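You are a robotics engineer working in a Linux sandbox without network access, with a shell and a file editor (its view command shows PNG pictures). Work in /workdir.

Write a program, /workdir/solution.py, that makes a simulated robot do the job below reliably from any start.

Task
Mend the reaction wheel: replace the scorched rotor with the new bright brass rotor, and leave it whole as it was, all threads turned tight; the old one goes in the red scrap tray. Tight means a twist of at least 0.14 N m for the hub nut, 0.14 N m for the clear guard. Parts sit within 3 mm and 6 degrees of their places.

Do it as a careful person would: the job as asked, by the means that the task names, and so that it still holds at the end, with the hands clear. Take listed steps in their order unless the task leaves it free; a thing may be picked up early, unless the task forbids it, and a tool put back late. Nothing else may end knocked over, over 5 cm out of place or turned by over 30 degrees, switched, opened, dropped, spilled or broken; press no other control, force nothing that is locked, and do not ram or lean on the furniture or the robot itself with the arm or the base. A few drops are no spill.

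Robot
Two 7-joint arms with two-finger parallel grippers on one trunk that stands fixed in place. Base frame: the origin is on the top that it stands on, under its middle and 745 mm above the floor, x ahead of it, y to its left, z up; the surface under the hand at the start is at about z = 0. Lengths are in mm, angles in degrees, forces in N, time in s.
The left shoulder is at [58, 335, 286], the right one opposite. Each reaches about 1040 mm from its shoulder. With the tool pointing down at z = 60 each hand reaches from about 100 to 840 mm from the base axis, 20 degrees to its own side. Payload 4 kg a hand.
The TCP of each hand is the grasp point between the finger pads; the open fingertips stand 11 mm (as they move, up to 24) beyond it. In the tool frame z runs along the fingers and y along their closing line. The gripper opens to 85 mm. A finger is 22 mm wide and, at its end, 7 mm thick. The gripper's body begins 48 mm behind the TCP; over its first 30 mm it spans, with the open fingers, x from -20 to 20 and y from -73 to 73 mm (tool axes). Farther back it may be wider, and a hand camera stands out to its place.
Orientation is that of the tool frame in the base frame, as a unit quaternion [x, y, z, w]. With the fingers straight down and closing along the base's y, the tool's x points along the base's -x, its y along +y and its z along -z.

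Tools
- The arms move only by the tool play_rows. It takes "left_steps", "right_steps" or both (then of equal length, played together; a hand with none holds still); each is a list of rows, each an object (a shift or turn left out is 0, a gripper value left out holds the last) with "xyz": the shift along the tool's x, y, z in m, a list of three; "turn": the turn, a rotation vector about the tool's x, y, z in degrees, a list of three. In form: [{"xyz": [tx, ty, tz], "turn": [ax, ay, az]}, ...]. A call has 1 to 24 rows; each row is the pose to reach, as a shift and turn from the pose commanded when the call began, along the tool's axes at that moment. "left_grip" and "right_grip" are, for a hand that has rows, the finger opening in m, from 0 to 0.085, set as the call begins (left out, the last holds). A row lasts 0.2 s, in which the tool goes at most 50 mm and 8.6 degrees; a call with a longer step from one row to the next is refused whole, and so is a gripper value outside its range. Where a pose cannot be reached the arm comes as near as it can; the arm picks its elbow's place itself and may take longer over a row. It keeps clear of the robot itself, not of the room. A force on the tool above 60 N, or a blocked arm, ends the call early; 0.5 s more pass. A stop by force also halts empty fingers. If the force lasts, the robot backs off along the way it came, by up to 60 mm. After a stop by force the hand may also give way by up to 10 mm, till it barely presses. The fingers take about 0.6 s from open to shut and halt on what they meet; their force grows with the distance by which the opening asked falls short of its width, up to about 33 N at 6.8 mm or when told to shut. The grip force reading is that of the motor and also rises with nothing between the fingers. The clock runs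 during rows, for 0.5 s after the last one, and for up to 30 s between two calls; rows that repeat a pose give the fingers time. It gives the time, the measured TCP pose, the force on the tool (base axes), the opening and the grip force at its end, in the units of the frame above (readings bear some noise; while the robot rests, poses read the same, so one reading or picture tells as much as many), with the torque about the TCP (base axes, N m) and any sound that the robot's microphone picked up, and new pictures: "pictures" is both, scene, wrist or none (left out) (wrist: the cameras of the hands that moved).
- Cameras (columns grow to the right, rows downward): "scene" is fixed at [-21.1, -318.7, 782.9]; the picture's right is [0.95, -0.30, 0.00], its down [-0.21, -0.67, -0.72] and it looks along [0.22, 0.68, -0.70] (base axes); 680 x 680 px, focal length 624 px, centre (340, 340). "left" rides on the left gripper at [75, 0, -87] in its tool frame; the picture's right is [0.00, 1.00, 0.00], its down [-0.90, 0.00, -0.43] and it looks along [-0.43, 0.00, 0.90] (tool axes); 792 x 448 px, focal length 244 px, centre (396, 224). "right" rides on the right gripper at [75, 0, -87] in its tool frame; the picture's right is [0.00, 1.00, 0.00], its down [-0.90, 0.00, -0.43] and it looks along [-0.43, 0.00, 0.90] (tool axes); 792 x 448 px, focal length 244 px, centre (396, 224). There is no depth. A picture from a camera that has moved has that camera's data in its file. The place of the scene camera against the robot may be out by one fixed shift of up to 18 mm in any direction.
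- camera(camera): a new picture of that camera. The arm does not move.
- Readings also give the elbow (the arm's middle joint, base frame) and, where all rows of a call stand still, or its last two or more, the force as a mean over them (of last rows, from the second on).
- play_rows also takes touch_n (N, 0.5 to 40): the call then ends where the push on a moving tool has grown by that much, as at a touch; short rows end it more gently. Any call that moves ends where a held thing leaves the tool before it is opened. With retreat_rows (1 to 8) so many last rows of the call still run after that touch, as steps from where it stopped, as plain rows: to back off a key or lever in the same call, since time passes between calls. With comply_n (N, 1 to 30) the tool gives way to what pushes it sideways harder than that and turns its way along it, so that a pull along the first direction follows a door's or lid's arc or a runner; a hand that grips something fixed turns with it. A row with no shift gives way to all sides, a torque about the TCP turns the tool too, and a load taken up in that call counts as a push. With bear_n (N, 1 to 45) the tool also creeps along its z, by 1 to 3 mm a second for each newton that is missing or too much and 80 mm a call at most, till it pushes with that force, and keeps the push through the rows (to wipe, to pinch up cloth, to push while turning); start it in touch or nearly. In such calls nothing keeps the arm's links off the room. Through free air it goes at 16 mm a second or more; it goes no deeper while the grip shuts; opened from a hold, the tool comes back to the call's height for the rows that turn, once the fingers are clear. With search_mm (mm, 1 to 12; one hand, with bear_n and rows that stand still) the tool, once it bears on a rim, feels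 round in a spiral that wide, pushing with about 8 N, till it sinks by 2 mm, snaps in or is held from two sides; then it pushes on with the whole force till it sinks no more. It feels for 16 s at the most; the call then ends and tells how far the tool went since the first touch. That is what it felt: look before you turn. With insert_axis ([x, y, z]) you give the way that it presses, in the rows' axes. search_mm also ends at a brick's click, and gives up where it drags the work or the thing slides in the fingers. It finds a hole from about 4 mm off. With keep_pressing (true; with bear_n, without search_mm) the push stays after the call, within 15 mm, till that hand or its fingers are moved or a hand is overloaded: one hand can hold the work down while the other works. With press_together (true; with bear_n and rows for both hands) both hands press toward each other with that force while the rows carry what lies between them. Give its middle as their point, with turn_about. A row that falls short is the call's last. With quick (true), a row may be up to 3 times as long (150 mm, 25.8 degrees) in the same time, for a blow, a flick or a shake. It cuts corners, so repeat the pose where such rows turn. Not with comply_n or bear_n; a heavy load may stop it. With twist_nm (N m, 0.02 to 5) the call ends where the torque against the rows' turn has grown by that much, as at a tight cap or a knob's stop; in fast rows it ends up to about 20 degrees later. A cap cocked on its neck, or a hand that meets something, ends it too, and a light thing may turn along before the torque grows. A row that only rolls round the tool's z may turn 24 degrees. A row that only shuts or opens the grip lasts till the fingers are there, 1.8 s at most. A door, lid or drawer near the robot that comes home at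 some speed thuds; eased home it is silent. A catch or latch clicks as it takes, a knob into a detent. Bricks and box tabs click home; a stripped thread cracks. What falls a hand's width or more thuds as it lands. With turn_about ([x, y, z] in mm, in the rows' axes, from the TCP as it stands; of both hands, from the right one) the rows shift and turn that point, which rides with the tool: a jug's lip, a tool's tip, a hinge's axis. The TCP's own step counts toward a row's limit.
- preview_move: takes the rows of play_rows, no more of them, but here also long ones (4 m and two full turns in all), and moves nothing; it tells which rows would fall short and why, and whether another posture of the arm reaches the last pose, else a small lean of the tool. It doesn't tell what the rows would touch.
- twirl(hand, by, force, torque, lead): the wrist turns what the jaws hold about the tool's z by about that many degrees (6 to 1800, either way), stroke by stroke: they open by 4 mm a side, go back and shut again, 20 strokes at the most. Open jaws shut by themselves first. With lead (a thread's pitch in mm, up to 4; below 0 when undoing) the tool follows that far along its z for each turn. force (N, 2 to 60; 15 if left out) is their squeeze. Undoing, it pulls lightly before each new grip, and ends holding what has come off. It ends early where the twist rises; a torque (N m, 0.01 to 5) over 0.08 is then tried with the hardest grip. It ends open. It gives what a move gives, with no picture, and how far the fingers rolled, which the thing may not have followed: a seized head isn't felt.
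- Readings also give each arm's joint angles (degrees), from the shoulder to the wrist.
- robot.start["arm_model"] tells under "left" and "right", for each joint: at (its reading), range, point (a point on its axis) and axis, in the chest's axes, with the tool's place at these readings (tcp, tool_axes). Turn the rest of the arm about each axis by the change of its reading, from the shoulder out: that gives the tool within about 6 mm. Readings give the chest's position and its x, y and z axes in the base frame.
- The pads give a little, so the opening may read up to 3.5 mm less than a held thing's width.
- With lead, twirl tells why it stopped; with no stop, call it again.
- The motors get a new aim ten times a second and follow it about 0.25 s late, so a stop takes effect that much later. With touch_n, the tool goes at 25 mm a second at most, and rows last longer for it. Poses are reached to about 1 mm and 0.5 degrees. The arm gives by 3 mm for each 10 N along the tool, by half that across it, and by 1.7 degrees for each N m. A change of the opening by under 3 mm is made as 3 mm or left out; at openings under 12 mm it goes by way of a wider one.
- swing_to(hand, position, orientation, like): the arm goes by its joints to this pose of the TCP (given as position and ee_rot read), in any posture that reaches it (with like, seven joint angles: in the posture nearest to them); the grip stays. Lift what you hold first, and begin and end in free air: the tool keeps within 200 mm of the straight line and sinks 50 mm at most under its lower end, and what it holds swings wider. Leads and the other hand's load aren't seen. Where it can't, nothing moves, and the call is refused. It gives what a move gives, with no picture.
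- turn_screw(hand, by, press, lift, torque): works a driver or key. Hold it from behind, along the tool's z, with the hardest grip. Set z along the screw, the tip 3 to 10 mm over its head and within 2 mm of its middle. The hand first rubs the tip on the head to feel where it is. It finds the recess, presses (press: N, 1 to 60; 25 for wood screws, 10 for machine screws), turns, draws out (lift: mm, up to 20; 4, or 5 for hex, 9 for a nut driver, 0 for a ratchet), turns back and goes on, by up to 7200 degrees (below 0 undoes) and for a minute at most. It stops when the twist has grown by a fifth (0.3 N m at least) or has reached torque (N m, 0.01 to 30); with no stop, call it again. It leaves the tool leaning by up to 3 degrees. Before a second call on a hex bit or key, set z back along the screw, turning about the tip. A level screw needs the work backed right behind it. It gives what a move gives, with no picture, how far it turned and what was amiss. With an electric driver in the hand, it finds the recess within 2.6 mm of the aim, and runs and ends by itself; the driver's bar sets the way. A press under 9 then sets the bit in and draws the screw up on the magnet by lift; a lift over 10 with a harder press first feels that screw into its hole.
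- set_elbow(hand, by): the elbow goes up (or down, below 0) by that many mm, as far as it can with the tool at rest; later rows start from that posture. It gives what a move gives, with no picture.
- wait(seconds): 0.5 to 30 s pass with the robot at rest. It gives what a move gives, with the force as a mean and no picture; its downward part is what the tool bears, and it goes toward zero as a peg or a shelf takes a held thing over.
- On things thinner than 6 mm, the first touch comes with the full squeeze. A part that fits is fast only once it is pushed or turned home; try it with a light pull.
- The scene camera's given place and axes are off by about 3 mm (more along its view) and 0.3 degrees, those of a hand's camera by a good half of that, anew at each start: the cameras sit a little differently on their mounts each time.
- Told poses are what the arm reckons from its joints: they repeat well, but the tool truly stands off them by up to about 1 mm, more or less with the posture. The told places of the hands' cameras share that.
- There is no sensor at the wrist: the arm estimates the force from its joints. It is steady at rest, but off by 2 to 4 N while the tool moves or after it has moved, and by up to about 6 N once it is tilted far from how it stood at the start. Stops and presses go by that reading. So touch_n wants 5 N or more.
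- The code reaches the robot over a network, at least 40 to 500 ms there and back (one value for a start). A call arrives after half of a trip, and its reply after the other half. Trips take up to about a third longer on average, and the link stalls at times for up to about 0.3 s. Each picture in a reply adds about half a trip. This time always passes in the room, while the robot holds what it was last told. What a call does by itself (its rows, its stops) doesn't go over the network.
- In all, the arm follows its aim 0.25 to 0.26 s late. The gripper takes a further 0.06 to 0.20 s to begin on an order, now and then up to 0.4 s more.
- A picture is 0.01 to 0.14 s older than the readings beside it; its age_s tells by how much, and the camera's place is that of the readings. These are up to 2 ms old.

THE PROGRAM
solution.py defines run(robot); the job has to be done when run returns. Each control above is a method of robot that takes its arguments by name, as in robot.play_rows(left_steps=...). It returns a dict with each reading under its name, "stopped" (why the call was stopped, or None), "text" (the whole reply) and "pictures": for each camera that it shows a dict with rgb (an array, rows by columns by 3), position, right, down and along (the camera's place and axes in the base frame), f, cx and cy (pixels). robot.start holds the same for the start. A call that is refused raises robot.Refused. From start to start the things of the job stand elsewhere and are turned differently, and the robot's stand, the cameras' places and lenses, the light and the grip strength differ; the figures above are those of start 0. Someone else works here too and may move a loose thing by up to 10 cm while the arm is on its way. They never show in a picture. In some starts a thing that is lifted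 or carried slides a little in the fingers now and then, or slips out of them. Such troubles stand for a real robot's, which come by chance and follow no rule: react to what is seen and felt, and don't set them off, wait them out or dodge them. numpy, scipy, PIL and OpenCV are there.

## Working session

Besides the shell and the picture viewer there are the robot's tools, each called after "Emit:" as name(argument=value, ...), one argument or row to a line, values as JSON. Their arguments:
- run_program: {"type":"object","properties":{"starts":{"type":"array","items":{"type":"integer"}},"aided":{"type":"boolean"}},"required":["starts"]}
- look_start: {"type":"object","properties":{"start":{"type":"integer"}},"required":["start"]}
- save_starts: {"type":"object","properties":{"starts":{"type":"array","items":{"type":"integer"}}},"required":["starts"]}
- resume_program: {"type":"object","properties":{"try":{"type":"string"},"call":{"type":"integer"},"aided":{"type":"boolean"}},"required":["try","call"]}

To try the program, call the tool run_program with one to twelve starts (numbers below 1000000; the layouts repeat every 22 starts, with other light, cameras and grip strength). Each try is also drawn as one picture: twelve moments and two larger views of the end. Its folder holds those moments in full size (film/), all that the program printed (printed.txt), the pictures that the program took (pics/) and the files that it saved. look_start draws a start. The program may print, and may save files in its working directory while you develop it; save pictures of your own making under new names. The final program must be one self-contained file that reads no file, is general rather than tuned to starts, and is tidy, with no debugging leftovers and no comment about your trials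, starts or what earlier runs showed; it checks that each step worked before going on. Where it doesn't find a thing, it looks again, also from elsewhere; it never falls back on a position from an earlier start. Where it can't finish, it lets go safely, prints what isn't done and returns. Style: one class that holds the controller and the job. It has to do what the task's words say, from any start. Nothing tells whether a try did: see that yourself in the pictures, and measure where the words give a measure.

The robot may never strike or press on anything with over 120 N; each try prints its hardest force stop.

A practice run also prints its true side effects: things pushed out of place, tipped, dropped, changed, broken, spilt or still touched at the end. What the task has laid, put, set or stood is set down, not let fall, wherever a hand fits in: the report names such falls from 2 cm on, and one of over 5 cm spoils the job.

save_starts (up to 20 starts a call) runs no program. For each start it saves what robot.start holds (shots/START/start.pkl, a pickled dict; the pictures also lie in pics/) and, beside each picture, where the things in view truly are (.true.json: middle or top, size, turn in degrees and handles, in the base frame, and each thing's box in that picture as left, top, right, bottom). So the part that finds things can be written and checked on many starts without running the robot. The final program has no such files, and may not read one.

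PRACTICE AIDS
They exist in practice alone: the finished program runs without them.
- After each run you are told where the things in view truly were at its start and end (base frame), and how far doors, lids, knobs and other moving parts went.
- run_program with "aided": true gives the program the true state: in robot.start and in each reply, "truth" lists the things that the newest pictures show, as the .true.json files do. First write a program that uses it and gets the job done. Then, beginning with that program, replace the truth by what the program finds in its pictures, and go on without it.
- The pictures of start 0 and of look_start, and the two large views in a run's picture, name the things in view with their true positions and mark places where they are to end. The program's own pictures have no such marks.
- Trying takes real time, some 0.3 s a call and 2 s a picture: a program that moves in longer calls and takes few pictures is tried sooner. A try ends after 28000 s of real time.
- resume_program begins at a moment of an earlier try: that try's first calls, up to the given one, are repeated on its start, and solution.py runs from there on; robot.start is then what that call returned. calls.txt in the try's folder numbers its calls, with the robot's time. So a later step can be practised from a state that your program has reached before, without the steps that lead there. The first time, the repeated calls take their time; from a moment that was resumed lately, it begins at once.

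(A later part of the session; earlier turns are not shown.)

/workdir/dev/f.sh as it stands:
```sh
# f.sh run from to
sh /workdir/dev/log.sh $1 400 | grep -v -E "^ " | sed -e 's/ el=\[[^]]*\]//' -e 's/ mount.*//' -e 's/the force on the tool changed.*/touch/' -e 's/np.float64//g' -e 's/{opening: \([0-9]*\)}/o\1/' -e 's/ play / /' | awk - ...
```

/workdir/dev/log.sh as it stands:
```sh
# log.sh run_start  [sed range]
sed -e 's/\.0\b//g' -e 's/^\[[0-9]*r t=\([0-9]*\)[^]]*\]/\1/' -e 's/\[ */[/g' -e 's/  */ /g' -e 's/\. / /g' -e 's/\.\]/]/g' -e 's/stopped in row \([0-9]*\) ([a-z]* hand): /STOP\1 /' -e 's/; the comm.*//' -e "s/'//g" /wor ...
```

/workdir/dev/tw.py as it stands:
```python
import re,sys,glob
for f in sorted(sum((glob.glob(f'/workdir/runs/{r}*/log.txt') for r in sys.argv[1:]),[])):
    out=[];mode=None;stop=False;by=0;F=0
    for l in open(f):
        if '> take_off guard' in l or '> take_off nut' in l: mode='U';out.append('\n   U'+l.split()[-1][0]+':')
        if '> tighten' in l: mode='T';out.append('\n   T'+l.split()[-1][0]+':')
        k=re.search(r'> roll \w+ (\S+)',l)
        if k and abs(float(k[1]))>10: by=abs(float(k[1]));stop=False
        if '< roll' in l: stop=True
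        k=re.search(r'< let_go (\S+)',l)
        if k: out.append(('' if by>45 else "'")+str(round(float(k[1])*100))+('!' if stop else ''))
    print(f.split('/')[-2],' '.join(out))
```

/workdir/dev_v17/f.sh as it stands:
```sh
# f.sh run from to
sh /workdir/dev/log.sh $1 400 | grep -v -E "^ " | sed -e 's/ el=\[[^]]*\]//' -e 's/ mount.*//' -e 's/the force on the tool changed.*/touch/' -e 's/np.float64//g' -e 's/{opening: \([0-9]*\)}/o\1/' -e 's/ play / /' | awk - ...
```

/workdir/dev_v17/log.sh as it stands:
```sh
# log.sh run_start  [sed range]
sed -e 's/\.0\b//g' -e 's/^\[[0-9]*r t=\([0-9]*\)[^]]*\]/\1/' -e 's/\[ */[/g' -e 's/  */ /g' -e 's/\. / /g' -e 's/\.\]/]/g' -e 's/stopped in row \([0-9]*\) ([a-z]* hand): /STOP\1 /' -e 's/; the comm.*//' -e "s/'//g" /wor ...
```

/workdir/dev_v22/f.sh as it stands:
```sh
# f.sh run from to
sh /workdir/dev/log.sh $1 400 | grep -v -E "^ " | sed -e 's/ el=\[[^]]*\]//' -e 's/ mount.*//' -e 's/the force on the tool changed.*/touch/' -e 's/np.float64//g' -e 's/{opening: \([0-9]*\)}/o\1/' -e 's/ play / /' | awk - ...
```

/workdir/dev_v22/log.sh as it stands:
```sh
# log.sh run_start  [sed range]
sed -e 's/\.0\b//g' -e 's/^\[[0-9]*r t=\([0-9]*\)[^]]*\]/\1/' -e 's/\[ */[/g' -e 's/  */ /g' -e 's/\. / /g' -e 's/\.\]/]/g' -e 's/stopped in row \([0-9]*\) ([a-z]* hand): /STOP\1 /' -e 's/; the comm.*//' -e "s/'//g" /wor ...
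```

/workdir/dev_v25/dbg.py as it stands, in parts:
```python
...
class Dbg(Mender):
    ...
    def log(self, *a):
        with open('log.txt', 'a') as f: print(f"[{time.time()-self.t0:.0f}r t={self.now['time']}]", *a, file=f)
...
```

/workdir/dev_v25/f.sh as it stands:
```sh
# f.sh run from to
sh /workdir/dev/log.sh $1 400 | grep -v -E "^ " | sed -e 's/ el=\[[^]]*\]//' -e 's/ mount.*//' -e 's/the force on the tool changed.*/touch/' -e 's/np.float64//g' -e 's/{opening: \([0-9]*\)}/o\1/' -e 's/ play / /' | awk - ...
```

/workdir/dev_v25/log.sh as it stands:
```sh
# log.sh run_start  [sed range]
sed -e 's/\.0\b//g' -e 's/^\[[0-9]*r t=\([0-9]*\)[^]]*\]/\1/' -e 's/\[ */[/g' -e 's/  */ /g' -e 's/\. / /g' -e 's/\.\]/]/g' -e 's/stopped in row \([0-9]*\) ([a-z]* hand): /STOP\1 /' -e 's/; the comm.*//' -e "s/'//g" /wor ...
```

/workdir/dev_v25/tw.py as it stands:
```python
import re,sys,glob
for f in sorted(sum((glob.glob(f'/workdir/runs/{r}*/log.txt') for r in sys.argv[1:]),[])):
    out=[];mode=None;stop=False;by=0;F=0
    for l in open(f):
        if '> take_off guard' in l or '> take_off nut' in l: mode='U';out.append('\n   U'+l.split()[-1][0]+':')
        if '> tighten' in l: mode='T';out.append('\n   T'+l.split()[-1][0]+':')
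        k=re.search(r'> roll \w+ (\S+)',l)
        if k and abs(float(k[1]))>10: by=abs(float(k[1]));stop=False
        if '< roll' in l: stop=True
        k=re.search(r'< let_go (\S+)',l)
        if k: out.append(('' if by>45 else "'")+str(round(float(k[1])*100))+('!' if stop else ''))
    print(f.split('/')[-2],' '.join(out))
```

Emit:
run_program(
  starts=[122,123,111,135,116,117,120,121,124,125,126,131],
  aided=true,
)

```text
start 122: the program ran to its end; ended at 1087 s after 473 calls; force stops 0; side effects: none; picture: runs/025_start122/film.png
truly, at the start (base frame, mm): wheel motor base middle [265.0, 308.0, 34.0], turned -102.0 degrees; bright brass rotor middle [66.0, 172.0, 8.0], turned 22.0 degrees; encoder disc middle [265.0, 308.0, 52.0], turned -102.0 degrees; hub nut middle [265.0, 308.0, 65.0], turned -102.0 degrees; clear guard middle [265.0, 308.0, 55.0], turned -102.0 degrees; scorched rotor middle [265.0, 308.0, 38.0], turned -102.0 degrees; scrap top [276.0, 576.0, 4.0], turned -140.0 degrees; leaflet middle [472.0, 185.0, 133.0], turned -139.0 degrees; red scrap tray middle [276.0, 576.0, 15.0], turned -140.0 degrees
truly, at the end (base frame, mm): wheel motor base middle [271.0, 309.0, 34.0], turned -106.0 degrees; bright brass rotor middle [271.0, 309.0, 38.0], turned -59.0 degrees; encoder disc middle [272.0, 309.0, 52.0], turned -104.0 degrees; hub nut middle [271.0, 309.0, 65.0], turned -117.0 degrees; clear guard middle [271.0, 309.0, 55.0], turned -97.0 degrees; scorched rotor middle [275.0, 576.0, 12.0], turned 37.0 degrees; scrap top [276.0, 576.0, 4.0], turned -140.0 degrees; window sash middle [379.0, -474.0, 720.0], turned to 0.0 degrees (shut 0.0, open 80.0)
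truly, parts that move: window sash turns from 0 (shut) to 80 (open) degrees: 0 at the start, 0 to 0 on the way, 0 at the end
Setback: the nut left the fingers
The wheel is mended.
[t=1086] end

start 123: the program ran to its end; ended at 1132 s after 625 calls; force stops 0; side effects: none; picture: runs/025_start123/film.png
truly, at the start (base frame, mm): wheel motor base middle [6.0, -141.0, 34.0], turned 87.0 degrees; bright brass rotor middle [212.0, -161.0, 8.0], turned -111.0 degrees; encoder disc middle [6.0, -141.0, 52.0], turned 87.0 degrees; clear guard middle [6.0, -141.0, 55.0], turned 87.0 degrees; scorched rotor middle [6.0, -141.0, 38.0], turned 87.0 degrees; scrap top [233.0, -354.0, 4.0], turned 95.0 degrees; red scrap tray middle [233.0, -354.0, 15.0], turned 95.0 degrees
truly, at the end (base frame, mm): wheel motor base middle [4.0, -142.0, 34.0], turned -142.0 degrees; bright brass rotor middle [3.0, -142.0, 38.0], turned -89.0 degrees; encoder disc middle [4.0, -142.0, 52.0], turned -103.0 degrees; hub nut middle [4.0, -142.0, 65.0], turned -14.0 degrees; clear guard middle [4.0, -142.0, 55.0], turned -134.0 degrees; scorched rotor middle [231.0, -356.0, 12.0], turned -61.0 degrees; scrap top [233.0, -354.0, 4.0], turned 95.0 degrees
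Setback: the guard left the fingers
Setback: the nut doesn't get tight
The wheel is mended.
[t=1132] end

start 111: the program ran to its end; ended at 938 s after 441 calls; force stops 0; side effects: none; picture: runs/025_start111/film.png
truly, at the start (base frame, mm): wheel motor base middle [249.0, 186.0, 34.0], turned -112.0 degrees; bright brass rotor middle [29.0, 200.0, 8.0], turned 84.0 degrees; encoder disc middle [249.0, 186.0, 52.0], turned -112.0 degrees; hub nut middle [249.0, 186.0, 65.0], turned -112.0 degrees; clear guard middle [249.0, 186.0, 55.0], turned -112.0 degrees; scorched rotor middle [249.0, 186.0, 38.0], turned -112.0 degrees; scrap top [371.0, 427.0, 4.0], turned -118.0 degrees; leaflet middle [383.0, -12.0, 133.0], turned -126.0 degrees; red scrap tray middle [371.0, 427.0, 15.0], turned -118.0 degrees
truly, at the end (base frame, mm): wheel motor base middle [249.0, 186.0, 34.0], turned -112.0 degrees; bright brass rotor middle [249.0, 186.0, 38.0], turned 60.0 degrees; encoder disc middle [249.0, 186.0, 52.0], turned -101.0 degrees; hub nut middle [249.0, 186.0, 65.0], turned -11.0 degrees; clear guard middle [249.0, 186.0, 55.0], turned -104.0 degrees; scorched rotor middle [372.0, 428.0, 12.0], turned -82.0 degrees; scrap top [371.0, 427.0, 4.0], turned -118.0 degrees; leaflet middle [383.0, -12.0, 133.0], turned -126.0 degrees
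The wheel is mended.
[t=938] end

start 135: the program ran to its end; ended at 983 s after 472 calls; force stops 0; side effects: none; picture: runs/025_start135/film.png
truly, at the start (base frame, mm): wheel motor base middle [247.0, 320.0, 34.0], turned -174.0 degrees; bright brass rotor middle [78.0, 194.0, 8.0], turned 75.0 degrees; encoder disc middle [247.0, 320.0, 52.0], turned -174.0 degrees; hub nut middle [247.0, 320.0, 65.0], turned -174.0 degrees; clear guard middle [247.0, 320.0, 55.0], turned -174.0 degrees; scorched rotor middle [247.0, 320.0, 38.0], turned -174.0 degrees; scrap top [340.0, 503.0, 4.0], turned -132.0 degrees; leaflet middle [365.0, 101.0, 133.0], turned -144.0 degrees; red scrap tray middle [340.0, 503.0, 15.0], turned -132.0 degrees
truly, at the end (base frame, mm): wheel motor base middle [254.0, 322.0, 34.0], turned 170.0 degrees; bright brass rotor middle [255.0, 322.0, 38.0], turned -43.0 degrees; encoder disc middle [254.0, 322.0, 52.0], turned -168.0 degrees; hub nut middle [254.0, 322.0, 65.0], turned -170.0 degrees; clear guard middle [254.0, 322.0, 55.0], turned -89.0 degrees; scorched rotor middle [344.0, 503.0, 12.0], turned 108.0 degrees; scrap top [340.0, 503.0, 4.0], turned -132.0 degrees
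Setback: the nut left the fingers
The wheel is mended.
[t=983] end

start 116: the program ran to its end; ended at 930 s after 454 calls; force stops 0; side effects: none; picture: runs/025_start116/film.png
truly, at the start (base frame, mm): wheel motor base middle [179.0, 223.0, 34.0], turned -168.0 degrees; bright brass rotor middle [8.0, 184.0, 8.0], turned 39.0 degrees; encoder disc middle [179.0, 223.0, 52.0], turned -168.0 degrees; hub nut middle [179.0, 223.0, 65.0], turned -168.0 degrees; clear guard middle [179.0, 223.0, 55.0], turned -168.0 degrees; scorched rotor middle [179.0, 223.0, 38.0], turned -168.0 degrees; scrap top [301.0, 400.0, 4.0], turned -159.0 degrees; leaflet middle [426.0, 6.0, 133.0], turned -121.0 degrees; red scrap tray middle [301.0, 400.0, 15.0], turned -159.0 degrees
truly, at the end (base frame, mm): wheel motor base middle [183.0, 220.0, 34.0], turned -175.0 degrees; bright brass rotor middle [183.0, 220.0, 38.0], turned -82.0 degrees; encoder disc middle [183.0, 220.0, 52.0], turned -173.0 degrees; hub nut middle [183.0, 220.0, 65.0], turned -36.0 degrees; clear guard middle [183.0, 220.0, 55.0], turned -163.0 degrees; scorched rotor middle [298.0, 399.0, 12.0], turned -88.0 degrees; scrap top [301.0, 400.0, 4.0], turned -159.0 degrees
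The wheel is mended.
[t=930] end

start 117: the program ran to its end; ended at 901 s after 440 calls; force stops 0; side effects: none; picture: runs/025_start117/film.png
truly, at the start (base frame, mm): wheel motor base middle [282.0, 233.0, 34.0], turned 171.0 degrees; bright brass rotor middle [171.0, 362.0, 8.0], turned 55.0 degrees; encoder disc middle [282.0, 233.0, 52.0], turned 171.0 degrees; hub nut middle [282.0, 233.0, 65.0], turned 171.0 degrees; clear guard middle [282.0, 233.0, 55.0], turned 171.0 degrees; scorched rotor middle [282.0, 233.0, 38.0], turned 171.0 degrees; scrap top [365.0, 411.0, 4.0], turned -149.0 degrees; leaflet middle [462.0, 51.0, 133.0], turned -142.0 degrees; red scrap tray middle [365.0, 411.0, 15.0], turned -149.0 degrees
truly, at the end (base frame, mm): wheel motor base middle [282.0, 232.0, 34.0], turned 171.0 degrees; bright brass rotor middle [281.0, 233.0, 38.0], turned -178.0 degrees; encoder disc middle [282.0, 232.0, 52.0], turned -177.0 degrees; hub nut middle [282.0, 232.0, 65.0], turned -71.0 degrees; clear guard middle [282.0, 232.0, 55.0], turned -143.0 degrees; scorched rotor middle [367.0, 412.0, 12.0], turned 156.0 degrees; scrap top [365.0, 411.0, 4.0], turned -149.0 degrees
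The wheel is mended.
[t=900] end

start 120: the program ran to its end; ended at 548 s after 307 calls; force stops 0; side effects: none; picture: runs/025_start120/film.png
truly, at the start (base frame, mm): wheel motor base middle [1.0, -583.0, 34.0], turned 104.0 degrees; bright brass rotor middle [239.0, -321.0, 8.0], turned 146.0 degrees; encoder disc middle [1.0, -583.0, 52.0], turned 104.0 degrees; hub nut middle [1.0, -583.0, 65.0], turned 104.0 degrees; clear guard middle [1.0, -583.0, 55.0], turned 104.0 degrees; scorched rotor middle [1.0, -583.0, 38.0], turned 104.0 degrees; scrap top [161.0, -551.0, 4.0], turned 83.0 degrees; red scrap tray middle [161.0, -551.0, 15.0], turned 83.0 degrees
truly, at the end (base frame, mm): wheel motor base middle [1.0, -583.0, 34.0], turned 104.0 degrees; bright brass rotor middle [239.0, -321.0, 8.0], turned 146.0 degrees; encoder disc middle [-12.0, -772.0, 6.0], turned 103.0 degrees; hub nut middle [-76.0, -725.0, 6.0], turned 124.0 degrees; clear guard middle [100.0, -741.0, 43.0], turned 50.0 degrees; scorched rotor middle [185.0, -616.0, 8.0], turned 137.0 degrees; scrap top [160.0, -520.0, 4.0], turned 90.0 degrees; red scrap tray middle [160.0, -520.0, 15.0], turned 90.0 degrees
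Setback: the scorched rotor left the fingers
Setback: the scorched rotor is nowhere to be seen
Setback: no hand can get at the scorched rotor
Setback: no hand can get at the scorched rotor
Setback: no hand can get at the scorched rotor
Setback: no hand can get at the scorched rotor
Setback: no hand can get at the scorched rotor
Setback: no hand can get at the scorched rotor
Setback: no hand can get at the scorched rotor
Setback: no hand can get at the scorched rotor
Setback: no hand can get at the scorched rotor
Setback: no hand can get at the scorched rotor
Setback: no hand can get at the scorched rotor
Setback: no hand can get at the scorched rotor
Not done: the scorched rotor isn't in the tray; the brass rotor isn't mounted; the disc isn't mounted; the nut isn't mounted; the guard isn't mounted
[t=548] end

start 121: the program ran to its end; ended at 1024 s after 477 calls; force stops 0; side effects: none; picture: runs/025_start121/film.png
truly, at the start (base frame, mm): wheel motor base middle [261.0, 220.0, 34.0], turned -177.0 degrees; bright brass rotor middle [112.0, 146.0, 8.0], turned 42.0 degrees; encoder disc middle [261.0, 220.0, 52.0], turned -177.0 degrees; hub nut middle [261.0, 220.0, 65.0], turned -177.0 degrees; clear guard middle [261.0, 220.0, 55.0], turned -177.0 degrees; scorched rotor middle [261.0, 220.0, 38.0], turned -177.0 degrees; scrap top [354.0, 411.0, 4.0], turned -144.0 degrees; leaflet middle [519.0, 118.0, 133.0], turned -122.0 degrees; red scrap tray middle [354.0, 411.0, 15.0], turned -144.0 degrees
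truly, at the end (base frame, mm): wheel motor base middle [268.0, 220.0, 34.0], turned 178.0 degrees; bright brass rotor middle [269.0, 220.0, 38.0], turned 43.0 degrees; encoder disc middle [268.0, 220.0, 52.0], turned -161.0 degrees; hub nut middle [268.0, 220.0, 65.0], turned -47.0 degrees; clear guard middle [268.0, 220.0, 55.0], turned -137.0 degrees; scorched rotor middle [352.0, 415.0, 12.0], turned -152.0 degrees; scrap top [354.0, 411.0, 4.0], turned -144.0 degrees
The wheel is mended.
[t=1024] end

start 124: the program ran to its end; ended at 851 s after 465 calls; force stops 0; side effects: none; picture: runs/025_start124/film.png
truly, at the start (base frame, mm): wheel motor base middle [344.0, 312.0, 34.0], turned -105.0 degrees; bright brass rotor middle [40.0, 132.0, 8.0], turned -12.0 degrees; encoder disc middle [344.0, 312.0, 52.0], turned -105.0 degrees; hub nut middle [344.0, 312.0, 65.0], turned -105.0 degrees; clear guard middle [344.0, 312.0, 55.0], turned -105.0 degrees; scorched rotor middle [344.0, 312.0, 38.0], turned -105.0 degrees; scrap top [306.0, 542.0, 4.0], turned -125.0 degrees; leaflet middle [474.0, 79.0, 133.0], turned -134.0 degrees; red scrap tray middle [306.0, 542.0, 15.0], turned -125.0 degrees
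truly, at the end (base frame, mm): wheel motor base middle [343.0, 312.0, 34.0], turned -104.0 degrees; bright brass rotor middle [344.0, 312.0, 38.0], turned -36.0 degrees; encoder disc middle [344.0, 312.0, 52.0], turned -123.0 degrees; hub nut middle [343.0, 312.0, 65.0], turned -3.0 degrees; clear guard middle [343.0, 312.0, 55.0], turned -96.0 degrees; scorched rotor middle [305.0, 545.0, 12.0], turned -115.0 degrees; scrap top [306.0, 542.0, 4.0], turned -125.0 degrees
Setback: the fingers didn't get the brass rotor
The wheel is mended.
[t=851] end

start 125: the program ran to its end; ended at 925 s after 471 calls; force stops 0; side effects: none; picture: runs/025_start125/film.png
truly, at the start (base frame, mm): wheel motor base middle [330.0, 275.0, 34.0], turned -112.0 degrees; bright brass rotor middle [67.0, 192.0, 8.0], turned 27.0 degrees; encoder disc middle [330.0, 275.0, 52.0], turned -112.0 degrees; hub nut middle [330.0, 275.0, 65.0], turned -112.0 degrees; clear guard middle [330.0, 275.0, 55.0], turned -112.0 degrees; scorched rotor middle [330.0, 275.0, 38.0], turned -112.0 degrees; scrap top [218.0, 415.0, 4.0], turned -144.0 degrees; leaflet middle [501.0, 124.0, 133.0], turned -144.0 degrees; red scrap tray middle [218.0, 415.0, 15.0], turned -144.0 degrees; window handle middle [484.0, -334.0, 532.0], turned to 0.0 degrees (shut 0.0, open 90.0)
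truly, at the end (base frame, mm): wheel motor base middle [330.0, 274.0, 34.0], turned -112.0 degrees; bright brass rotor middle [331.0, 274.0, 38.0], turned 122.0 degrees; encoder disc middle [330.0, 274.0, 52.0], turned -133.0 degrees; hub nut middle [330.0, 274.0, 65.0], turned 13.0 degrees; clear guard middle [330.0, 274.0, 55.0], turned -104.0 degrees; scorched rotor middle [216.0, 412.0, 12.0], turned -138.0 degrees; scrap top [218.0, 415.0, 4.0], turned -144.0 degrees; window handle middle [484.0, -334.0, 532.0], turned to 0.0 degrees (shut 0.0, open 90.0)
truly, parts that move: window handle turns from 0 (shut) to 90 (open) degrees: 0 at the start, 0 to 0 on the way, 0 at the end
The wheel is mended.
[t=925] end

start 126: the program ran to its end; ended at 895 s after 493 calls; force stops 0; side effects: none; picture: runs/025_start126/film.png
truly, at the start (base frame, mm): wheel motor base middle [358.0, 367.0, 34.0], turned -162.0 degrees; bright brass rotor middle [175.0, 240.0, 8.0], turned -117.0 degrees; encoder disc middle [358.0, 367.0, 52.0], turned -162.0 degrees; hub nut middle [358.0, 367.0, 65.0], turned -162.0 degrees; clear guard middle [358.0, 367.0, 55.0], turned -162.0 degrees; scorched rotor middle [358.0, 367.0, 38.0], turned -162.0 degrees; scrap top [309.0, 598.0, 4.0], turned -104.0 degrees; leaflet middle [508.0, 171.0, 133.0], turned -142.0 degrees; red scrap tray middle [309.0, 598.0, 15.0], turned -104.0 degrees
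truly, at the end (base frame, mm): wheel motor base middle [360.0, 367.0, 34.0], turned -162.0 degrees; bright brass rotor middle [360.0, 367.0, 38.0], turned -35.0 degrees; encoder disc middle [360.0, 367.0, 52.0], turned -133.0 degrees; hub nut middle [360.0, 367.0, 65.0], turned -116.0 degrees; clear guard middle [360.0, 367.0, 55.0], turned -116.0 degrees; scorched rotor middle [308.0, 599.0, 12.0], turned -165.0 degrees; scrap top [309.0, 598.0, 4.0], turned -104.0 degrees; window sash middle [379.0, -474.0, 720.0], turned to 0.0 degrees (shut 0.0, open 80.0)
truly, parts that move: window sash turns from 0 (shut) to 80 (open) degrees: 0 at the start, 0 to 0 on the way, 0 at the end
Setback: the fingers didn't get the nut
The wheel is mended.
[t=895] end

start 131: the program ran to its end; ended at 988 s after 451 calls; force stops 0; side effects: none; picture: runs/025_start131/film.png
truly, at the start (base frame, mm): wheel motor base middle [162.0, 194.0, 34.0], turned -132.0 degrees; bright brass rotor middle [211.0, 346.0, 8.0], turned -18.0 degrees; encoder disc middle [162.0, 194.0, 52.0], turned -132.0 degrees; clear guard middle [162.0, 194.0, 55.0], turned -132.0 degrees; scorched rotor middle [162.0, 194.0, 38.0], turned -132.0 degrees; scrap top [334.0, 483.0, 4.0], turned -122.0 degrees; leaflet middle [438.0, 51.0, 133.0], turned -140.0 degrees; red scrap tray middle [334.0, 483.0, 15.0], turned -122.0 degrees
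truly, at the end (base frame, mm): wheel motor base middle [159.0, 197.0, 34.0], turned -133.0 degrees; bright brass rotor middle [159.0, 197.0, 38.0], turned -49.0 degrees; encoder disc middle [158.0, 197.0, 52.0], turned -105.0 degrees; hub nut middle [159.0, 197.0, 65.0], turned 7.0 degrees; clear guard middle [159.0, 197.0, 55.0], turned -124.0 degrees; scorched rotor middle [334.0, 485.0, 12.0], turned -75.0 degrees; scrap top [334.0, 483.0, 4.0], turned -122.0 degrees
The wheel is mended.
[t=988] end
```

```bash
cd /workdir
cd dev; python3 tw.py 025 | cut -c1-230
```

```text
025_start111 
   Ug: '-1 -3 -3 1 -5 0 -8 
   Un: '-10 -4 -3 1 -2 0 -6 1 -3 3 1 2 6 0 2 
   Tn: 0 3 3 2 -1 3 2 3 -2 2 -4 6 2 2 '-5 '9 '19 '52! 
   Tg: 2 4 2 1 4 3 -2 '0 '9 '54!
025_start116 
   Ug: '-3 6 6 3 -4 -1 -3 
   Un: '-2 0 -2 -8 1 -1 -2 3 0 5 2 -1 -2 0 2 
   Tn: 0 -1 2! 1 1 0 2 2 2 2 2 1 3 2 4 '5 '3 '21 '35! 
   Tg: -3 3 1 4 2 0 2 '3 '17 '55!
025_start117 
   Ug: '-3 8 4 -2 -2 0 -14 '-3 
   Un: '-12 -5 12 5 0 -7 2 -9 18 -4 5 9 0 2 -2 
   Tn: 0 1 4 2 0 2 1 0 3 7 0 4 2 0 '4 '1 '22 '21! 
   Tg: -3 -5 -2 3 3 2 3 '1 '16 '24! '57!
025_start120 
   Ug: '-3 -6 -1 1 -4 5 -3 
   Un: '-2 1 -1 2 1 0 2 -1 0 -4 -2 1 2 -8 1
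025_start121 
   Ug: '-2 -7 -7 -4 8 -13 '-5 7 
   Un: '-2 2 13 -1 2 4 -6 -6 3 -6 -2 2 0 2 1 
   Tn: 16 1 2 -4 0 0 3 2 0 2 0 0 3 4 '3 '5 '16 '48! 
   Tg: -4 4 1 1 6 3 2! '3 '18 '46!
025_start122 
   Ug: '-4 -2 -1 -1 -1 6 8 
   Un: '9 -21 '-1 -4 2 -5 14 -1 -1 0 2 10 11 1 1 
   Tn: 5 2 -1 0 2 3! 0! 1 2 3 1 2 1 -5 1 '3 '25 '31! 
   Tg: 5 3 3 2 3 2 3 '4 '16 '48!
025_start123 
   Ug: '-4 7 -2 -6 10 2 2 
   Ug: 
   Un: '-3 -1 4 -1 -5 23 -6 1 1 1 13 -3 0 28 10 
   Tn: 2 11 3 2! -4 2 -4 2! -3 2 -3 2 0 2 '0 '2 '0 '2 '1 '1 '3 '1 '0 '-2 '3 '2 '-1 '2 '3 '2 '3 '3 '2! '3 '-7 '2 '2 '8 '1 
   Tn: '1 '5 '-14 '2 '2 '0 '2 '2 '3 '3 '1 '14! '-1 '51! 
   Tg: -8 2 2 2 1 0 3 '3 '14 '57!
025_start124 
   Ug: '-2 -2 1 0 -1 4 -2 
   Un: '-2 5 7 -1 -2 2 0 -2 1 3 -1 6 -4 3 1 
   Tn: 1 2 4 2 3 3 3 3 4 2 1 2 3 3 '2 '9 '44! 
   Tg: 0 3 1 2 4 5 1 '0 '17 '25! '55!
025_start125 
   Ug: '-1 -3 -3 1 -1 0 -7 
   Un: '-2 -3 1 -5 4 -3 1 0 -1 1 1 -1 -5 -1 0 
   Tn: 0 2 2 3 2 0 3 2 1 2 2 0 1 1 '3 '2 '21 '43! 
   Tg: -4 -3 1 0 -2 1 6 '-1 '15 '46!
025_start126 
   Ug: '-10 -15 '-6 -5 -7 2 1 5 
   Un: '-8 -4 1 1 -9 20 0 4 -3 2 -5 1 -14 '-2 -2 
   Tn: -4 0 3 1 0 0 3 1 3 2 -1 1 1 1 '2 '15 '14 '-5! '38! 
   Tg: 1 5 2 4 -1 1 1 '4 '17 '22! '66!
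025_start131 
   Ug: '-4 2 -1 -2 2 -2 6 
   Un: '-8 8 -11 -6 1 1 -7 0 3 1 1 0 0 0 0 
   Tn: -1 2 8 3 3 0 4 4 2 3 0 1 1 2 '2 '18 '31! '25! 
   Tg: -4 3 3 3 3 3 1 '3 '14 '57!
025_start135 
   Ug: '-3 11 -12 '-2 1 -8 -31 '0 3 
   Un: '-3 -11 -4 -7 1 4 -8 7 -3 -2 -18 '-1 -10 11 -1 
   Tn: -8 -2 -26 -2 -9 0 4 3 -2 5 7 3 1 5 '4 '12 '34! '50! 
   Tg: -10 3 4 3! 3 3 6 2 '5 '24 '51!
```

```bash
cd /workdir; sh dev/log.sh 025_start123 300 | grep -E "tighten|recover|snap" | sed -e 's/ | brass.*nut/ nut/' -e 's/ | guard.*//' | awk '$1>550' | cut -c1-120 | head -30
```

```text
883 > recover .
887 snap 27 wheel [4, -141, 34] y-139 nut [4, -141, 66] y-105
895 > tighten nut
999 snap 28 wheel [4, -141, 34] y-139 nut [4, -141, 65] y-11
1014 snap 29 wheel [4, -141, 34] y-139 nut [4, -141, 65] y-11
1019 > tighten guard
```

```bash
cd /workdir; sh dev/log.sh 025_start123 500 | grep -E "snap" | sed -e 's/brass rotor/br/' -e 's/scorched rotor.*//' -e 's/| disc[^|]*//' | cut -c1-150 | head -30; sh dev/f.sh 025_start123 545 610 140 | head -60
```

```text
9 snap 1 wheel [6, -141, 34] y87 | br [212, -161, 8] y-111 | nut [6, -141, 65] y87 | guard [6, -141, 55] y87 | 
9 snap 2 wheel [6, -141, 34] y87 | br [212, -161, 8] y-111 | nut [6, -141, 65] y87 | guard [6, -141, 55] y87 | 
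20 snap 3 wheel [6, -141, 34] y87 | br [212, -161, 8] y-111 | nut [6, -141, 65] y87 | guard [6, -141, 55] y87 | 
29 snap 4 wheel [6, -141, 34] y87 | br [212, -161, 8] y-111 | nut [6, -141, 65] y87 | guard [6, -141, 55] y87 | 
38 snap 5 wheel [6, -141, 34] y87 | br [212, -161, 8] y-111 | nut [6, -141, 65] y87 | guard [6, -141, 55] y87 | 
42 snap 6 wheel [6, -141, 34] y87 | br [212, -161, 8] y-111 | nut [6, -141, 65] y87 | guard [6, -141, 55] y87 | 
47 snap 7 wheel [6, -141, 34] y87 | br [212, -161, 8] y-111 | nut [6, -141, 65] y87 | guard [6, -141, 55] y87 | 
48 snap 8 wheel [6, -141, 34] y87 | br [212, -161, 8] y-111 | nut [6, -141, 65] y87 | guard [6, -141, 55] y87 | 
153 snap 9 wheel [6, -141, 34] y87 | br [212, -161, 8] y-111 | guard [6, -141, 60] y95 | 
154 snap 10 wheel [6, -141, 34] y87 | br [212, -161, 8] y-111 | nut [6, -141, 65] y87 | guard [6, -141, 60] y95 | 
169 snap 11 wheel [5, -141, 34] y87 | br [212, -161, 8] y-111 | nut [5, -141, 65] y87 | guard [5, -141, 60] y95 | 
195 snap 12 wheel [6, -141, 34] y-139 | br [212, -161, 8] y-111 | guard [159, 63, 69] y179 | 
209 snap 13 wheel [6, -141, 34] y-139 | br [212, -161, 8] y-111 | nut [6, -141, 65] y-139 | guard [185, -8, 43] y178 | 
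385 snap 14 wheel [5, -141, 34] y-139 | br [212, -161, 8] y-111 | nut [45, -85, 30] y4 | guard [185, -8, 43] y178 | 
401 snap 15 wheel [5, -141, 34] y-139 | br [212, -161, 8] y-111 | nut [121, -87, 6] y-85 | guard [185, -8, 43] y178 | 
416 snap 16 wheel [5, -141, 34] y-139 | br [212, -161, 8] y-111 | nut [121, -87, 6] y-85 | guard [185, -8, 43] y178 | 
430 snap 17 wheel [5, -141, 34] y-139 | br [212, -161, 8] y-111 | nut [121, -87, 6] y-85 | guard [185, -8, 43] y178 | 
448 snap 18 wheel [5, -140, 34] y-139 | br [212, -161, 8] y-111 | guard [185, -8, 43] y178 | 
463 snap 19 wheel [5, -140, 34] y-139 | br [212, -161, 8] y-111 | nut [121, -87, 6] y-85 | guard [185, -8, 43] y178 | 
465 snap 20 wheel [5, -140, 34] y-139 | br [212, -161, 8] y-111 | guard [185, -8, 43] y178 | 
468 snap 21 wheel [5, -140, 34] y-139 | br [212, -161, 8] y-111 | nut [121, -87, 6] y-85 | guard [185, -8, 43] y178 | 
482 snap 22 wheel [5, -140, 34] y-139 | br [5, -141, 88] y-87 | nut [121, -87, 6] y-85 | guard [185, -8, 43] y178 | 
495 snap 23 wheel [5, -140, 34] y-139 | br [4, -141, 38] y-87 | nut [121, -87, 6] y-85 | guard [185, -8, 43] y178 | 
509 snap 24 wheel [5, -140, 34] y-139 | br [4, -141, 38] y-87 | nut [121, -87, 6] y-85 | guard [185, -8, 43] y178 | 
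520 snap 25 wheel [5, -140, 34] y-139 | br [4, -141, 38] y-87 | nut [121, -87, 6] y-85 | guard [185, -8, 43] y178 | 
536 snap 26 wheel [5, -140, 34] y-139 | br [4, -141, 38] y-87 | nut [4, -140, 85] y-42 | guard [185, -8, 43] y178 | 
887 snap 27 wheel [4, -141, 34] y-139 | br [4, -141, 38] y-86 | nut [4, -141, 66] y-105 | guard [185, -8, 43] y178 | 
999 snap 28 wheel [4, -141, 34] y-139 | br [3, -141, 38] y-87 | nut [4, -141, 65] y-11 | guard [185, -8, 43] y178 | 
1014 snap 29 wheel [4, -141, 34] y-139 | br [3, -141, 38] y-87 | nut [4, -141, 65] y-11 | guard [4, -141, 123] y-160 | 
545 16 l p=[5 -140.7 91.1] h=-167 F=[0.5 -0.1 4.5] Tz=0.34 w=23.5 
545 > comes_along
546 3 l p=[5.1 -140.2 91.2] h=-167 F=[0.2 -1.9 -6.1] Tz=0.29 w=23.5 
547 2 l p=[5.1 -140.2 91.1] h=-167 F=[1 0 0] Tz=0.29 w=23.5 
547 < comes_along False
547 > let_go nut
548 2 o37 l p=[4.8 -140.7 91.4] h=-167 F=[0.7 -0.5 1.3] Tz=0.27 w=37.7 
548 < let_go 0.02
548 rise {nut: 2010, guard: 1080}
550 elbow [73 42 -36] [88 37 -12] l p=[4.9 -140.6 91.1] h=-167 F=[0.3 -1 1.1] Tz=0.14 w=37.7 
553 11 l p=[5 -140.5 91.4] h=-16 F=[0 -1.9 0.9] Tz=0.12 w=37.7 
555 2 o0 l p=[4.9 -140.2 91.6] h=-16 F=[0.5 -1.5 1.9] Tz=0.21 w=23.5 
558 16 {twist_nm: 0.38} l p=[4.8 -140.4 91 ] h=-166 F=[0.9 2.2 7 ] Tz=0.08 w=23.5 
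558 > let_go nut
560 2 o37 l p=[4.8 -140.4 91 ] h=-166 F=[0 -0.7 1 ] Tz=-0.03 w=37.7 
560 < let_go 0.11
560 rise {nut: 1860, guard: 1080}
563 10 l p=[4.1 -139.9 90.7] h=-16 F=[1.1 -1.5 -0.1] Tz=0.13 w=37.7 
564 1 l p=[4.8 -140.8 90.5] h=-17 F=[1.4 -1.5 0.3] Tz=0.11 w=37.7 
565 2 o0 l p=[4.6 -140.4 90.6] h=-17 F=[3 -0.2 0.3] Tz=0.03 w=22 
569 16 {twist_nm: 0.38} l p=[4.4 -140.3 90 ] h=-167 F=[2.9 2.8 6.6] Tz=0.04 w=22 
569 > let_go nut
571 2 o37 l p=[4.4 -140.3 90 ] h=-167 F=[1.2 -0.2 0.3] Tz=0.01 w=37.1 
571 < let_go 0.03
571 rise {nut: 1710, guard: 1080}
574 10 l p=[4 -140.3 90.1] h=-16 F=[0.3 -0.9 1.2] Tz=-0.15 w=37.1 
575 1 l p=[4.9 -141.1 90.7] h=-17 F=[0.4 -0.4 0.7] Tz=-0.06 w=37.1 
576 1 l p=[4.7 -140.9 90.6] h=-17 F=[0.3 -0.2 0.5] Tz=-0.05 w=37.1 
577 2 o0 l p=[4.5 -140.6 90.5] h=-17 F=[0.4 -0.1 1.4] Tz=-0.2 w=23.5 
583 16 {twist_nm: 0.38} l p=[4.5 -140.6 89.9] h=-149 F=[-0.2 -1 0.5] Tz=0.03 w=23.5 STOP15 the torque grew by the amount asked
583 < roll STOP15 the torque grew by the amount asked
586 10 l p=[4.4 -140.7 89.7] h=-157 F=[0.5 2 6.8] Tz=0.09 w=23.5 
586 > let_go nut
587 2 o37 l p=[4.5 -140.7 89.7] h=-157 F=[0.8 0.1 0.6] Tz=0.07 w=37.7 
587 < let_go 0.02
587 rise {nut: 1570, guard: 1080}
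588 1 l p=[4.5 -140.7 89.7] h=-157 F=[0.8 0 0.7] Tz=0.07 w=37.7 
590 2 o0 l p=[4.3 -140.8 89.8] h=-157 F=[0.6 0.2 1.5] Tz=0.06 w=23.5 
596 22 {twist_nm: 0.38} l p=[4.8 -140.3 90.3] h=53 F=[-0.5 1.5 9.3] Tz=-0.15 w=23.2 
596 > let_go nut
598 2 o37 l p=[4.8 -140.3 90.3] h=53 F=[-0.3 -1 1.1] Tz=-0.11 w=37.1 
598 < let_go -0.04
598 rise {nut: 1420, guard: 1080}
599 1 l p=[4.5 -140.4 89.3] h=53 F=[-0.4 -1 1.4] Tz=-0.02 w=37.1 
600 2 o0 l p=[4.5 -140.4 89.5] h=53 F=[-0.3 -0.7 1.7] Tz=-0.02 w=23.2 
605 16 {twist_nm: 0.38} l p=[4.5 -140.8 88.8] h=-97 F=[0.6 0.6 8 ] Tz=0.11 w=22 
605 > let_go nut
607 2 o37 l p=[4.5 -140.7 88.7] h=-97 F=[0.2 -1 2.2] Tz=0.09 w=37.1 
607 < let_go 0.02
607 rise {nut: 1270, guard: 1080}
609 7 l p=[4 -140.5 89.1] h=-17 F=[1.3 -0.4 0 ] Tz=-0.09 w=37.1 
610 1 l p=[4.2 -140.6 89.3] h=-17 F=[1.4 -0.7 0.4] Tz=-0.09 w=37.1 
```

```bash
cd /workdir; sh dev/f.sh 025_start123 128 196 140 | grep -v snap | head -70
```

```text
130 16 l p=[6.1 -141.4 110.6] h=-17 F=[0.8 -1 0.2] Tz=0.05 w=33.6 
130 > let_go guard
131 2 o48 l p=[6.1 -141.4 110.6] h=-17 F=[0.4 -1.1 0.3] Tz=0.03 w=47.6 
131 < let_go 0.02
131 rise {nut: 0, guard: 938}
133 elbow [70 42 -41] [85 36 -16] l p=[5.9 -141.6 111 ] h=-17 F=[-0.6 0.1 -0.1] Tz=0.11 w=47.6 
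136 10 l p=[6 -141.8 110.5] h=-167 F=[-0.3 -2 0 ] Tz=0.2 w=47.6 
138 2 o0 l p=[6 -141.4 110.6] h=-166 F=[0.3 -1.9 -0.2] Tz=0.11 w=33.9 
142 16 l p=[5.9 -141.6 111.3] h=-16 F=[0.8 -1.6 0.2] Tz=0.05 w=33.9 
142 > comes_along
143 2 l p=[6.2 -140.9 113.6] h=-17 F=[-0.1 -2 -1.5] Tz=-0.09 w=33.9 
144 2 l p=[5.7 -141.3 117.3] h=-17 F=[0.5 -0.6 -0.8] Tz=-0.13 w=33.9 
144 < comes_along True
145 DROP l p=[5.8 -141.6 135.2] h=-16 F=[0.4 0.4 -1.2] Tz=0.12 w=7.5 ight_elbow: [52.2, -325.2, 707]
145 > recover .
146 3 l p=[6.4 -141.1 175.6] h=-16 F=[0 -1.5 -0.2] Tz=0.03 w=0 
146 > seek guard
146 > hover [5.8 -141.6 0 ] ([5.8 -141.6 0 ],-97,0) (150, 220)
150 14 o85 l p=[13.7 -66.7 149.2] h=-96 F=[0.7 -1.1 0 ] Tz=0.06 w=85.3 
153 elbow [54 41 -67] [82 25 -18] l p=[14.1 -66.9 149.7] h=-96 F=[0.3 -0.4 0.3] Tz=0.03 w=85.3 
153 > see_part guard [5.8 -141.6 0 ] .
153 > feel_on_shaft guard
154 2 o85 l p=[5.9 -141.9 134.6] h=-92 F=[0.3 0.1 1 ] Tz=0.07 w=85.3 
154 wheel [5.3 -141.3 -3 ]
154 > take guard [5.3 -141.3 16.5] -91.64
156 1 o48 l p=[5.6 -141.4 149.3] h=-92 F=[0.6 0 0.2] Tz=0.09 w=48.4 
157 1 l p=[5.1 -141.1 133.1] h=-91 F=[0.4 -0.8 1.1] Tz=0.2 w=48.4 
160 10 {touch_n: 8} l p=[4.9 -141.4 111.2] h=-92 F=[1 -0.3 2.4] Tz=0.33 w=48.4 
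161 1 l p=[4.9 -141.6 111.7] h=-92 F=[0.7 -0.4 2.2] Tz=0.33 w=48.4 
162 2 o0 l p=[5.5 -141.5 112.2] h=-92 F=[1.5 0.3 4.5] Tz=0.34 w=33.6 
163 2 o48 l p=[5.4 -141.4 111.8] h=-92 F=[0.9 -0.9 1.2] Tz=0.3 w=48.1 
165 6 l p=[5.1 -141.7 146.3] h=-92 F=[0.5 -0.6 -1.4] Tz=-0.01 w=48.1 
165 < feel_on_shaft True
165 > take_off guard
169 12 o85 l p=[5.9 -140.6 134.4] h=-166 F=[0.9 -0.6 1.7] Tz=0.16 w=85.3 
169 wheel [5.6 -141.2 -2.9]
169 > take guard [5.6 -141.2 16.5] -166.64
171 1 o48 l p=[5.5 -141 149.2] h=-166 F=[0.3 -1.2 0.1] Tz=0.09 w=48.4 
172 1 l p=[5.9 -141.2 132.8] h=-166 F=[0.6 -0.6 1.8] Tz=-0.02 w=48.4 
174 10 {touch_n: 8} l p=[5.5 -141.6 111.4] h=-167 F=[0.8 -0.5 2.3] Tz=0.32 w=48.4 
175 1 l p=[5.6 -141.8 111.7] h=-167 F=[0.9 -0.4 2.3] Tz=0.32 w=48.4 
176 1 l p=[5.6 -141.8 111.7] h=-167 F=[0.9 -0.4 2.1] Tz=0.32 w=48.4 
177 1 l p=[5.6 -141.2 111.4] h=-166 F=[0.1 -0.7 1.4] Tz=0.17 w=48.4 
179 2 o0 l p=[5.5 -141.4 111.4] h=-166 F=[0.3 -0.7 1.4] Tz=0.16 w=33.6 
183 16 l p=[5.7 -140.4 111.8] h=-17 F=[1.5 -0.7 -0.6] Tz=-0.02 w=33.9 
183 > comes_along
185 2 l p=[5.5 -140.8 114.6] h=-17 F=[1.4 -0.4 -1 ] Tz=-0.05 w=33.9 
186 2 l p=[5.9 -141.4 117.4] h=-17 F=[0.3 -1.2 -1.4] Tz=-0.08 w=33.9 
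186 < comes_along True
189 13 l p=[5.6 -140.9 175 ] h=-17 F=[1 -0.7 -1.9] Tz=0.01 w=33.9 
189 > park
189 > hover [185.2 -8 0 ] ([185.3 -8.4 94.7],-70,0) (24, 50, 90)
195 19 l p=[159.6 62.6 118.7] h=-69 F=[0.2 -2.1 -0.9] Tz=0 w=33.9 
195 > set_down [185.2 -8 0 ] -69.65 0
```

```bash
cd /workdir; sh dev/log.sh 025_start120 400 | awk '$1>=425' | grep -v -E "outline|rise|not reach" | sed -e 's/ el=.*//' -e 's/| brass.*guard[^|]*//' -e 's/np.float64//g' | cut -c1-150 | head -75
```

```text
425 play 2 {opening: 0} r p=[229 -725.4 23 ] h=-67 F=[1.2 -0.3 -0.2] Tz=0.1 w=55.2
427 play 6 r p=[229.5 -725.6 47.3] h=-67 F=[0.1 -1 -5.1] Tz=-0.09 w=55.2
427 < fetch True
427 > sight_tray ([164.6 -553.2 27.2],-25,-10)
427 > hover [162.1 -552 82.9] ([164.6 -553.2 27.2],-25,-10) (40, 70)
430 DROP r p=[149.3 -585.6 64.2] h=-39 F=[1.2 0.2 -1.7] Tz=0.08 w=0
right joints allow a turn about the tools z of: [290, -240]
chest position: [-0, 0.2, 285.9]
chest axes: [[1, 0, 0], [0, 1, 0], [0, 0, 1]]
STOP10 the held thing left the tool
430 > recover .
432 play 3 r p=[149.4 -585.4 104.1] h=-39 F=[1.7 -0.2 -1.2] Tz=-0.09 w=0
432 > seek scorched rotor
432 > hover [149.3 -585.6 0 ] ([149.3 -585.6 0 ],-71,0) (150, 220)
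434 play 7 {opening: 85} r p=[124.8 -514.7 150.3] h=-70 F=[1.4 -0.5 -1.3] Tz=0.1 w=85.3
434 < hover True
434 > see_part scorched rotor [149.3 -585.6 0 ] .
434 snap 19 wheel [1, -583, 34] y104 | scorched rotor [185, -616, 8] y137
434 > hover [149.3 -585.6 0 ] ([149.3 -585.6 0 ],-1,0) (150, 220)
438 play 11 {opening: 85} r p=[73.9 -584.9 150.1] h=-1 F=[0.1 -0.2 0.7] Tz=0.11 w=85.3
438 < hover True
438 > see_part scorched rotor [149.3 -585.6 0 ] .
438 snap 20 wheel [1, -583, 34] y104 | scorched rotor [185, -616, 8] y137
438 > hover [149.3 -585.6 0 ] ([149.3 -585.6 0 ],-141,0) (150, 220)
443 play 20 {opening: 85} r p=[207.6 -537.8 149 ] h=-141 F=[0.3 -0.5 -0.4] Tz=-0.04 w=85.3
443 < hover True
443 > see_part scorched rotor [149.3 -585.6 0 ] .
443 snap 21 wheel [1, -583, 34] y104 | scorched rotor [185, -616, 8] y137
446 play 9 r p=[59.4 -639.4 400.1] h=-90 F=[0 -1.6 -1.5] Tz=0.04 w=85.3
446 > square_up
450 elbow [-31 -3 56] [-61 -1 27] r p=[59.8 -639.7 400.4] h=-90 F=[0.2 0.4 -0.4] Tz=0.11 w=85.3
451 play 1 {opening: 85} l p=[229.9 249.9 400.1] h=0 F=[0.6 -0.8 -1.2] Tz=0.04 w=85.3
451 snap 22 wheel [1, -583, 34] y104 | scorched rotor [185, -616, 8] y137
455 play 14 {opening: 85} r p=[229 -248.9 400.8] h=0 F=[1.1 0.3 -0.5] Tz=0 w=85.3
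455 > square_up
458 elbow [-21 -20 -26] [22 -17 -1] r p=[229.1 -248.9 401.1] h=0 F=[1.3 0.7 -0.2] Tz=0.11 w=85.3
458 snap 23 wheel [1, -583, 34] y104 | scorched rotor [185, -616, 8] y137
462 play 14 r p=[59.2 -640.1 398 ] h=-90 F=[0.4 0 -1.7] Tz=-0.07 w=85.3
462 > square_up
467 elbow [0 -12 75] [-75 -1 14] r p=[59.4 -639.8 398.5] h=-90 F=[0.1 -0.3 1 ] Tz=0.11 w=85.3
467 snap 24 wheel [1, -583, 34] y104 | scorched rotor [185, -616, 8] y137
467 > hover [185.3 -617.6] ([185.3 -617.6 0 ],-66,0) (150, 220)
470 play 9 {opening: 85} r p=[155.3 -547.5 149.9] h=-66 F=[-0.2 0.4 -0.1] Tz=0.23 w=85.3
470 < hover True
470 > see_part scorched rotor [185.3 -617.6] .
470 snap 25 wheel [1, -583, 34] y104 | scorched rotor [185, -616, 8] y137
470 > hover [185.3 -617.6] ([185.3 -617.6 0 ],4,0) (150, 220)
474 play 11 {opening: 85} r p=[110.3 -623.1 149.9] h=4 F=[-1.3 -1.1 -1.1] Tz=0.06 w=85.3
474 < hover True
474 > see_part scorched rotor [185.3 -617.6] .
474 snap 26 wheel [1, -583, 34] y104 | scorched rotor [185, -616, 8] y137
474 > hover [185.3 -617.6] ([185.3 -617.6 0 ],-136,0) (150, 220)
479 play 20 {opening: 85} r p=[240.2 -566 150 ] h=-137 F=[1 -0.6 0.4] Tz=0.09 w=85.3
479 < hover True
479 > see_part scorched rotor [185.3 -617.6] .
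479 snap 27 wheel [1, -583, 34] y104 | scorched rotor [185, -616, 8] y137
479 > hover [-2.7 -581.6] ([-2.7 -581.6 0 ],-104,0) (150, 220)
483 play 13 {opening: 85} r p=[15.6 -509.2 150.9] h=-104 F=[0.9 -0.5 -1.5] Tz=0.05 w=85.3
483 < hover True
483 > see_part scorched rotor [-2.7 -581.6] .
483 snap 28 wheel [1, -583, 34] y104 | scorched rotor [185, -616, 8] y137
483 > hover [-2.7 -581.6] ([-2.7 -581.6 0 ],-34,0) (150, 220)
488 play 14 {opening: 85} r p=[-65.6 -540 150 ] h=-34 F=[1 -0.3 -2.2] Tz=0.05 w=85.3
488 < hover True
488 > see_part scorched rotor [-2.7 -581.6] .
488 snap 29 wheel [1, -583, 34] y104 | scorched rotor [185, -616, 8] y137
488 > hover [-2.7 -581.6] ([-2.7 -581.6 0 ],-174,0) (150, 220)
493 play 20 {opening: 85} r p=[72 -574.5 149.2] h=-174 F=[-0.8 0.4 -0.6] Tz=0.02 w=85.3
493 < hover True
493 > see_part scorched rotor [-2.7 -581.6] .
493 snap 30 wheel [1, -583, 34] y104 | scorched rotor [185, -616, 8] y137
493 > hover [185.3 -461.6] ([185.3 -461.6 0 ],-46,0) (150, 220)
501 play 30 {opening: 85} r p=[131.4 -513.2 149.4] h=44 F=[0.3 0.6 0.7] Tz=0.18 w=85.3
501 < hover True
501 > see_part scorched rotor [185.3 -461.6] .
```

```bash
cd /workdir; cat > dev/drops.py <<'E'
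import re,glob,sys
for f in sorted(sum((glob.glob(f'/workdir/runs/{r}*/log.txt') for r in sys.argv[1:]),[])):
    L=open(f).read().split('\n');tg=0;n=0;what=''
    for i,l in enumerate(L):
        m=re.match(r'\[\d+r t=([\d.]+)\]',l)
        if not m: continue
        t=float(m[1])
        if "{'opening': 0}" in l: tg=t
        k=re.search(r'> take (\w+)',l)
        if k: what=k[1];n+=1
        if 'DROP' in l: print(f.split('/')[-2],what,'take#',n,f't={t:.0f} since grip {t-tg:.1f}',re.search(r'p=\[[^]]*\]',l)[0])
E
python3 dev/drops.py 017 018 022 025; ls runs | grep -c -E "^(017|018|022|025)"
```

```text
017_start1 nut take# 2 t=356 since grip 8.8 p=[254.  186.  114.7]
017_start1 disc take# 3 t=460 since grip 86.8 p=[109.8 -72.9  98.9]
017_start16 brass take# 8 t=660 since grip 8.0 p=[253.  195.5 149. ]
017_start16 guard take# 14 t=1107 since grip 4.5 p=[206.3  58.9 222.9]
018_start5 disc take# 8 t=544 since grip 4.1 p=[  14.  -121.2   52.6]
018_start5 guard take# 11 t=778 since grip 4.4 p=[126.9 -88.7 121.3]
022_start115 nut take# 2 t=372 since grip 13.5 p=[-62.4 171.7  49.2]
022_start122 scorched take# 18 t=2390 since grip 7.0 p=[289.7 499.2  63.9]
025_start120 scorched take# 5 t=431 since grip 5.3 p=[ 149.3 -585.6   64.2]
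025_start122 nut take# 8 t=676 since grip 6.5 p=[155.7 100.9  49.4]
025_start123 guard take# 1 t=146 since grip 7.3 p=[   5.8 -141.6  135.2]
025_start135 nut take# 8 t=602 since grip 1.7 p=[-36.3 165.1  49.2]
35
```

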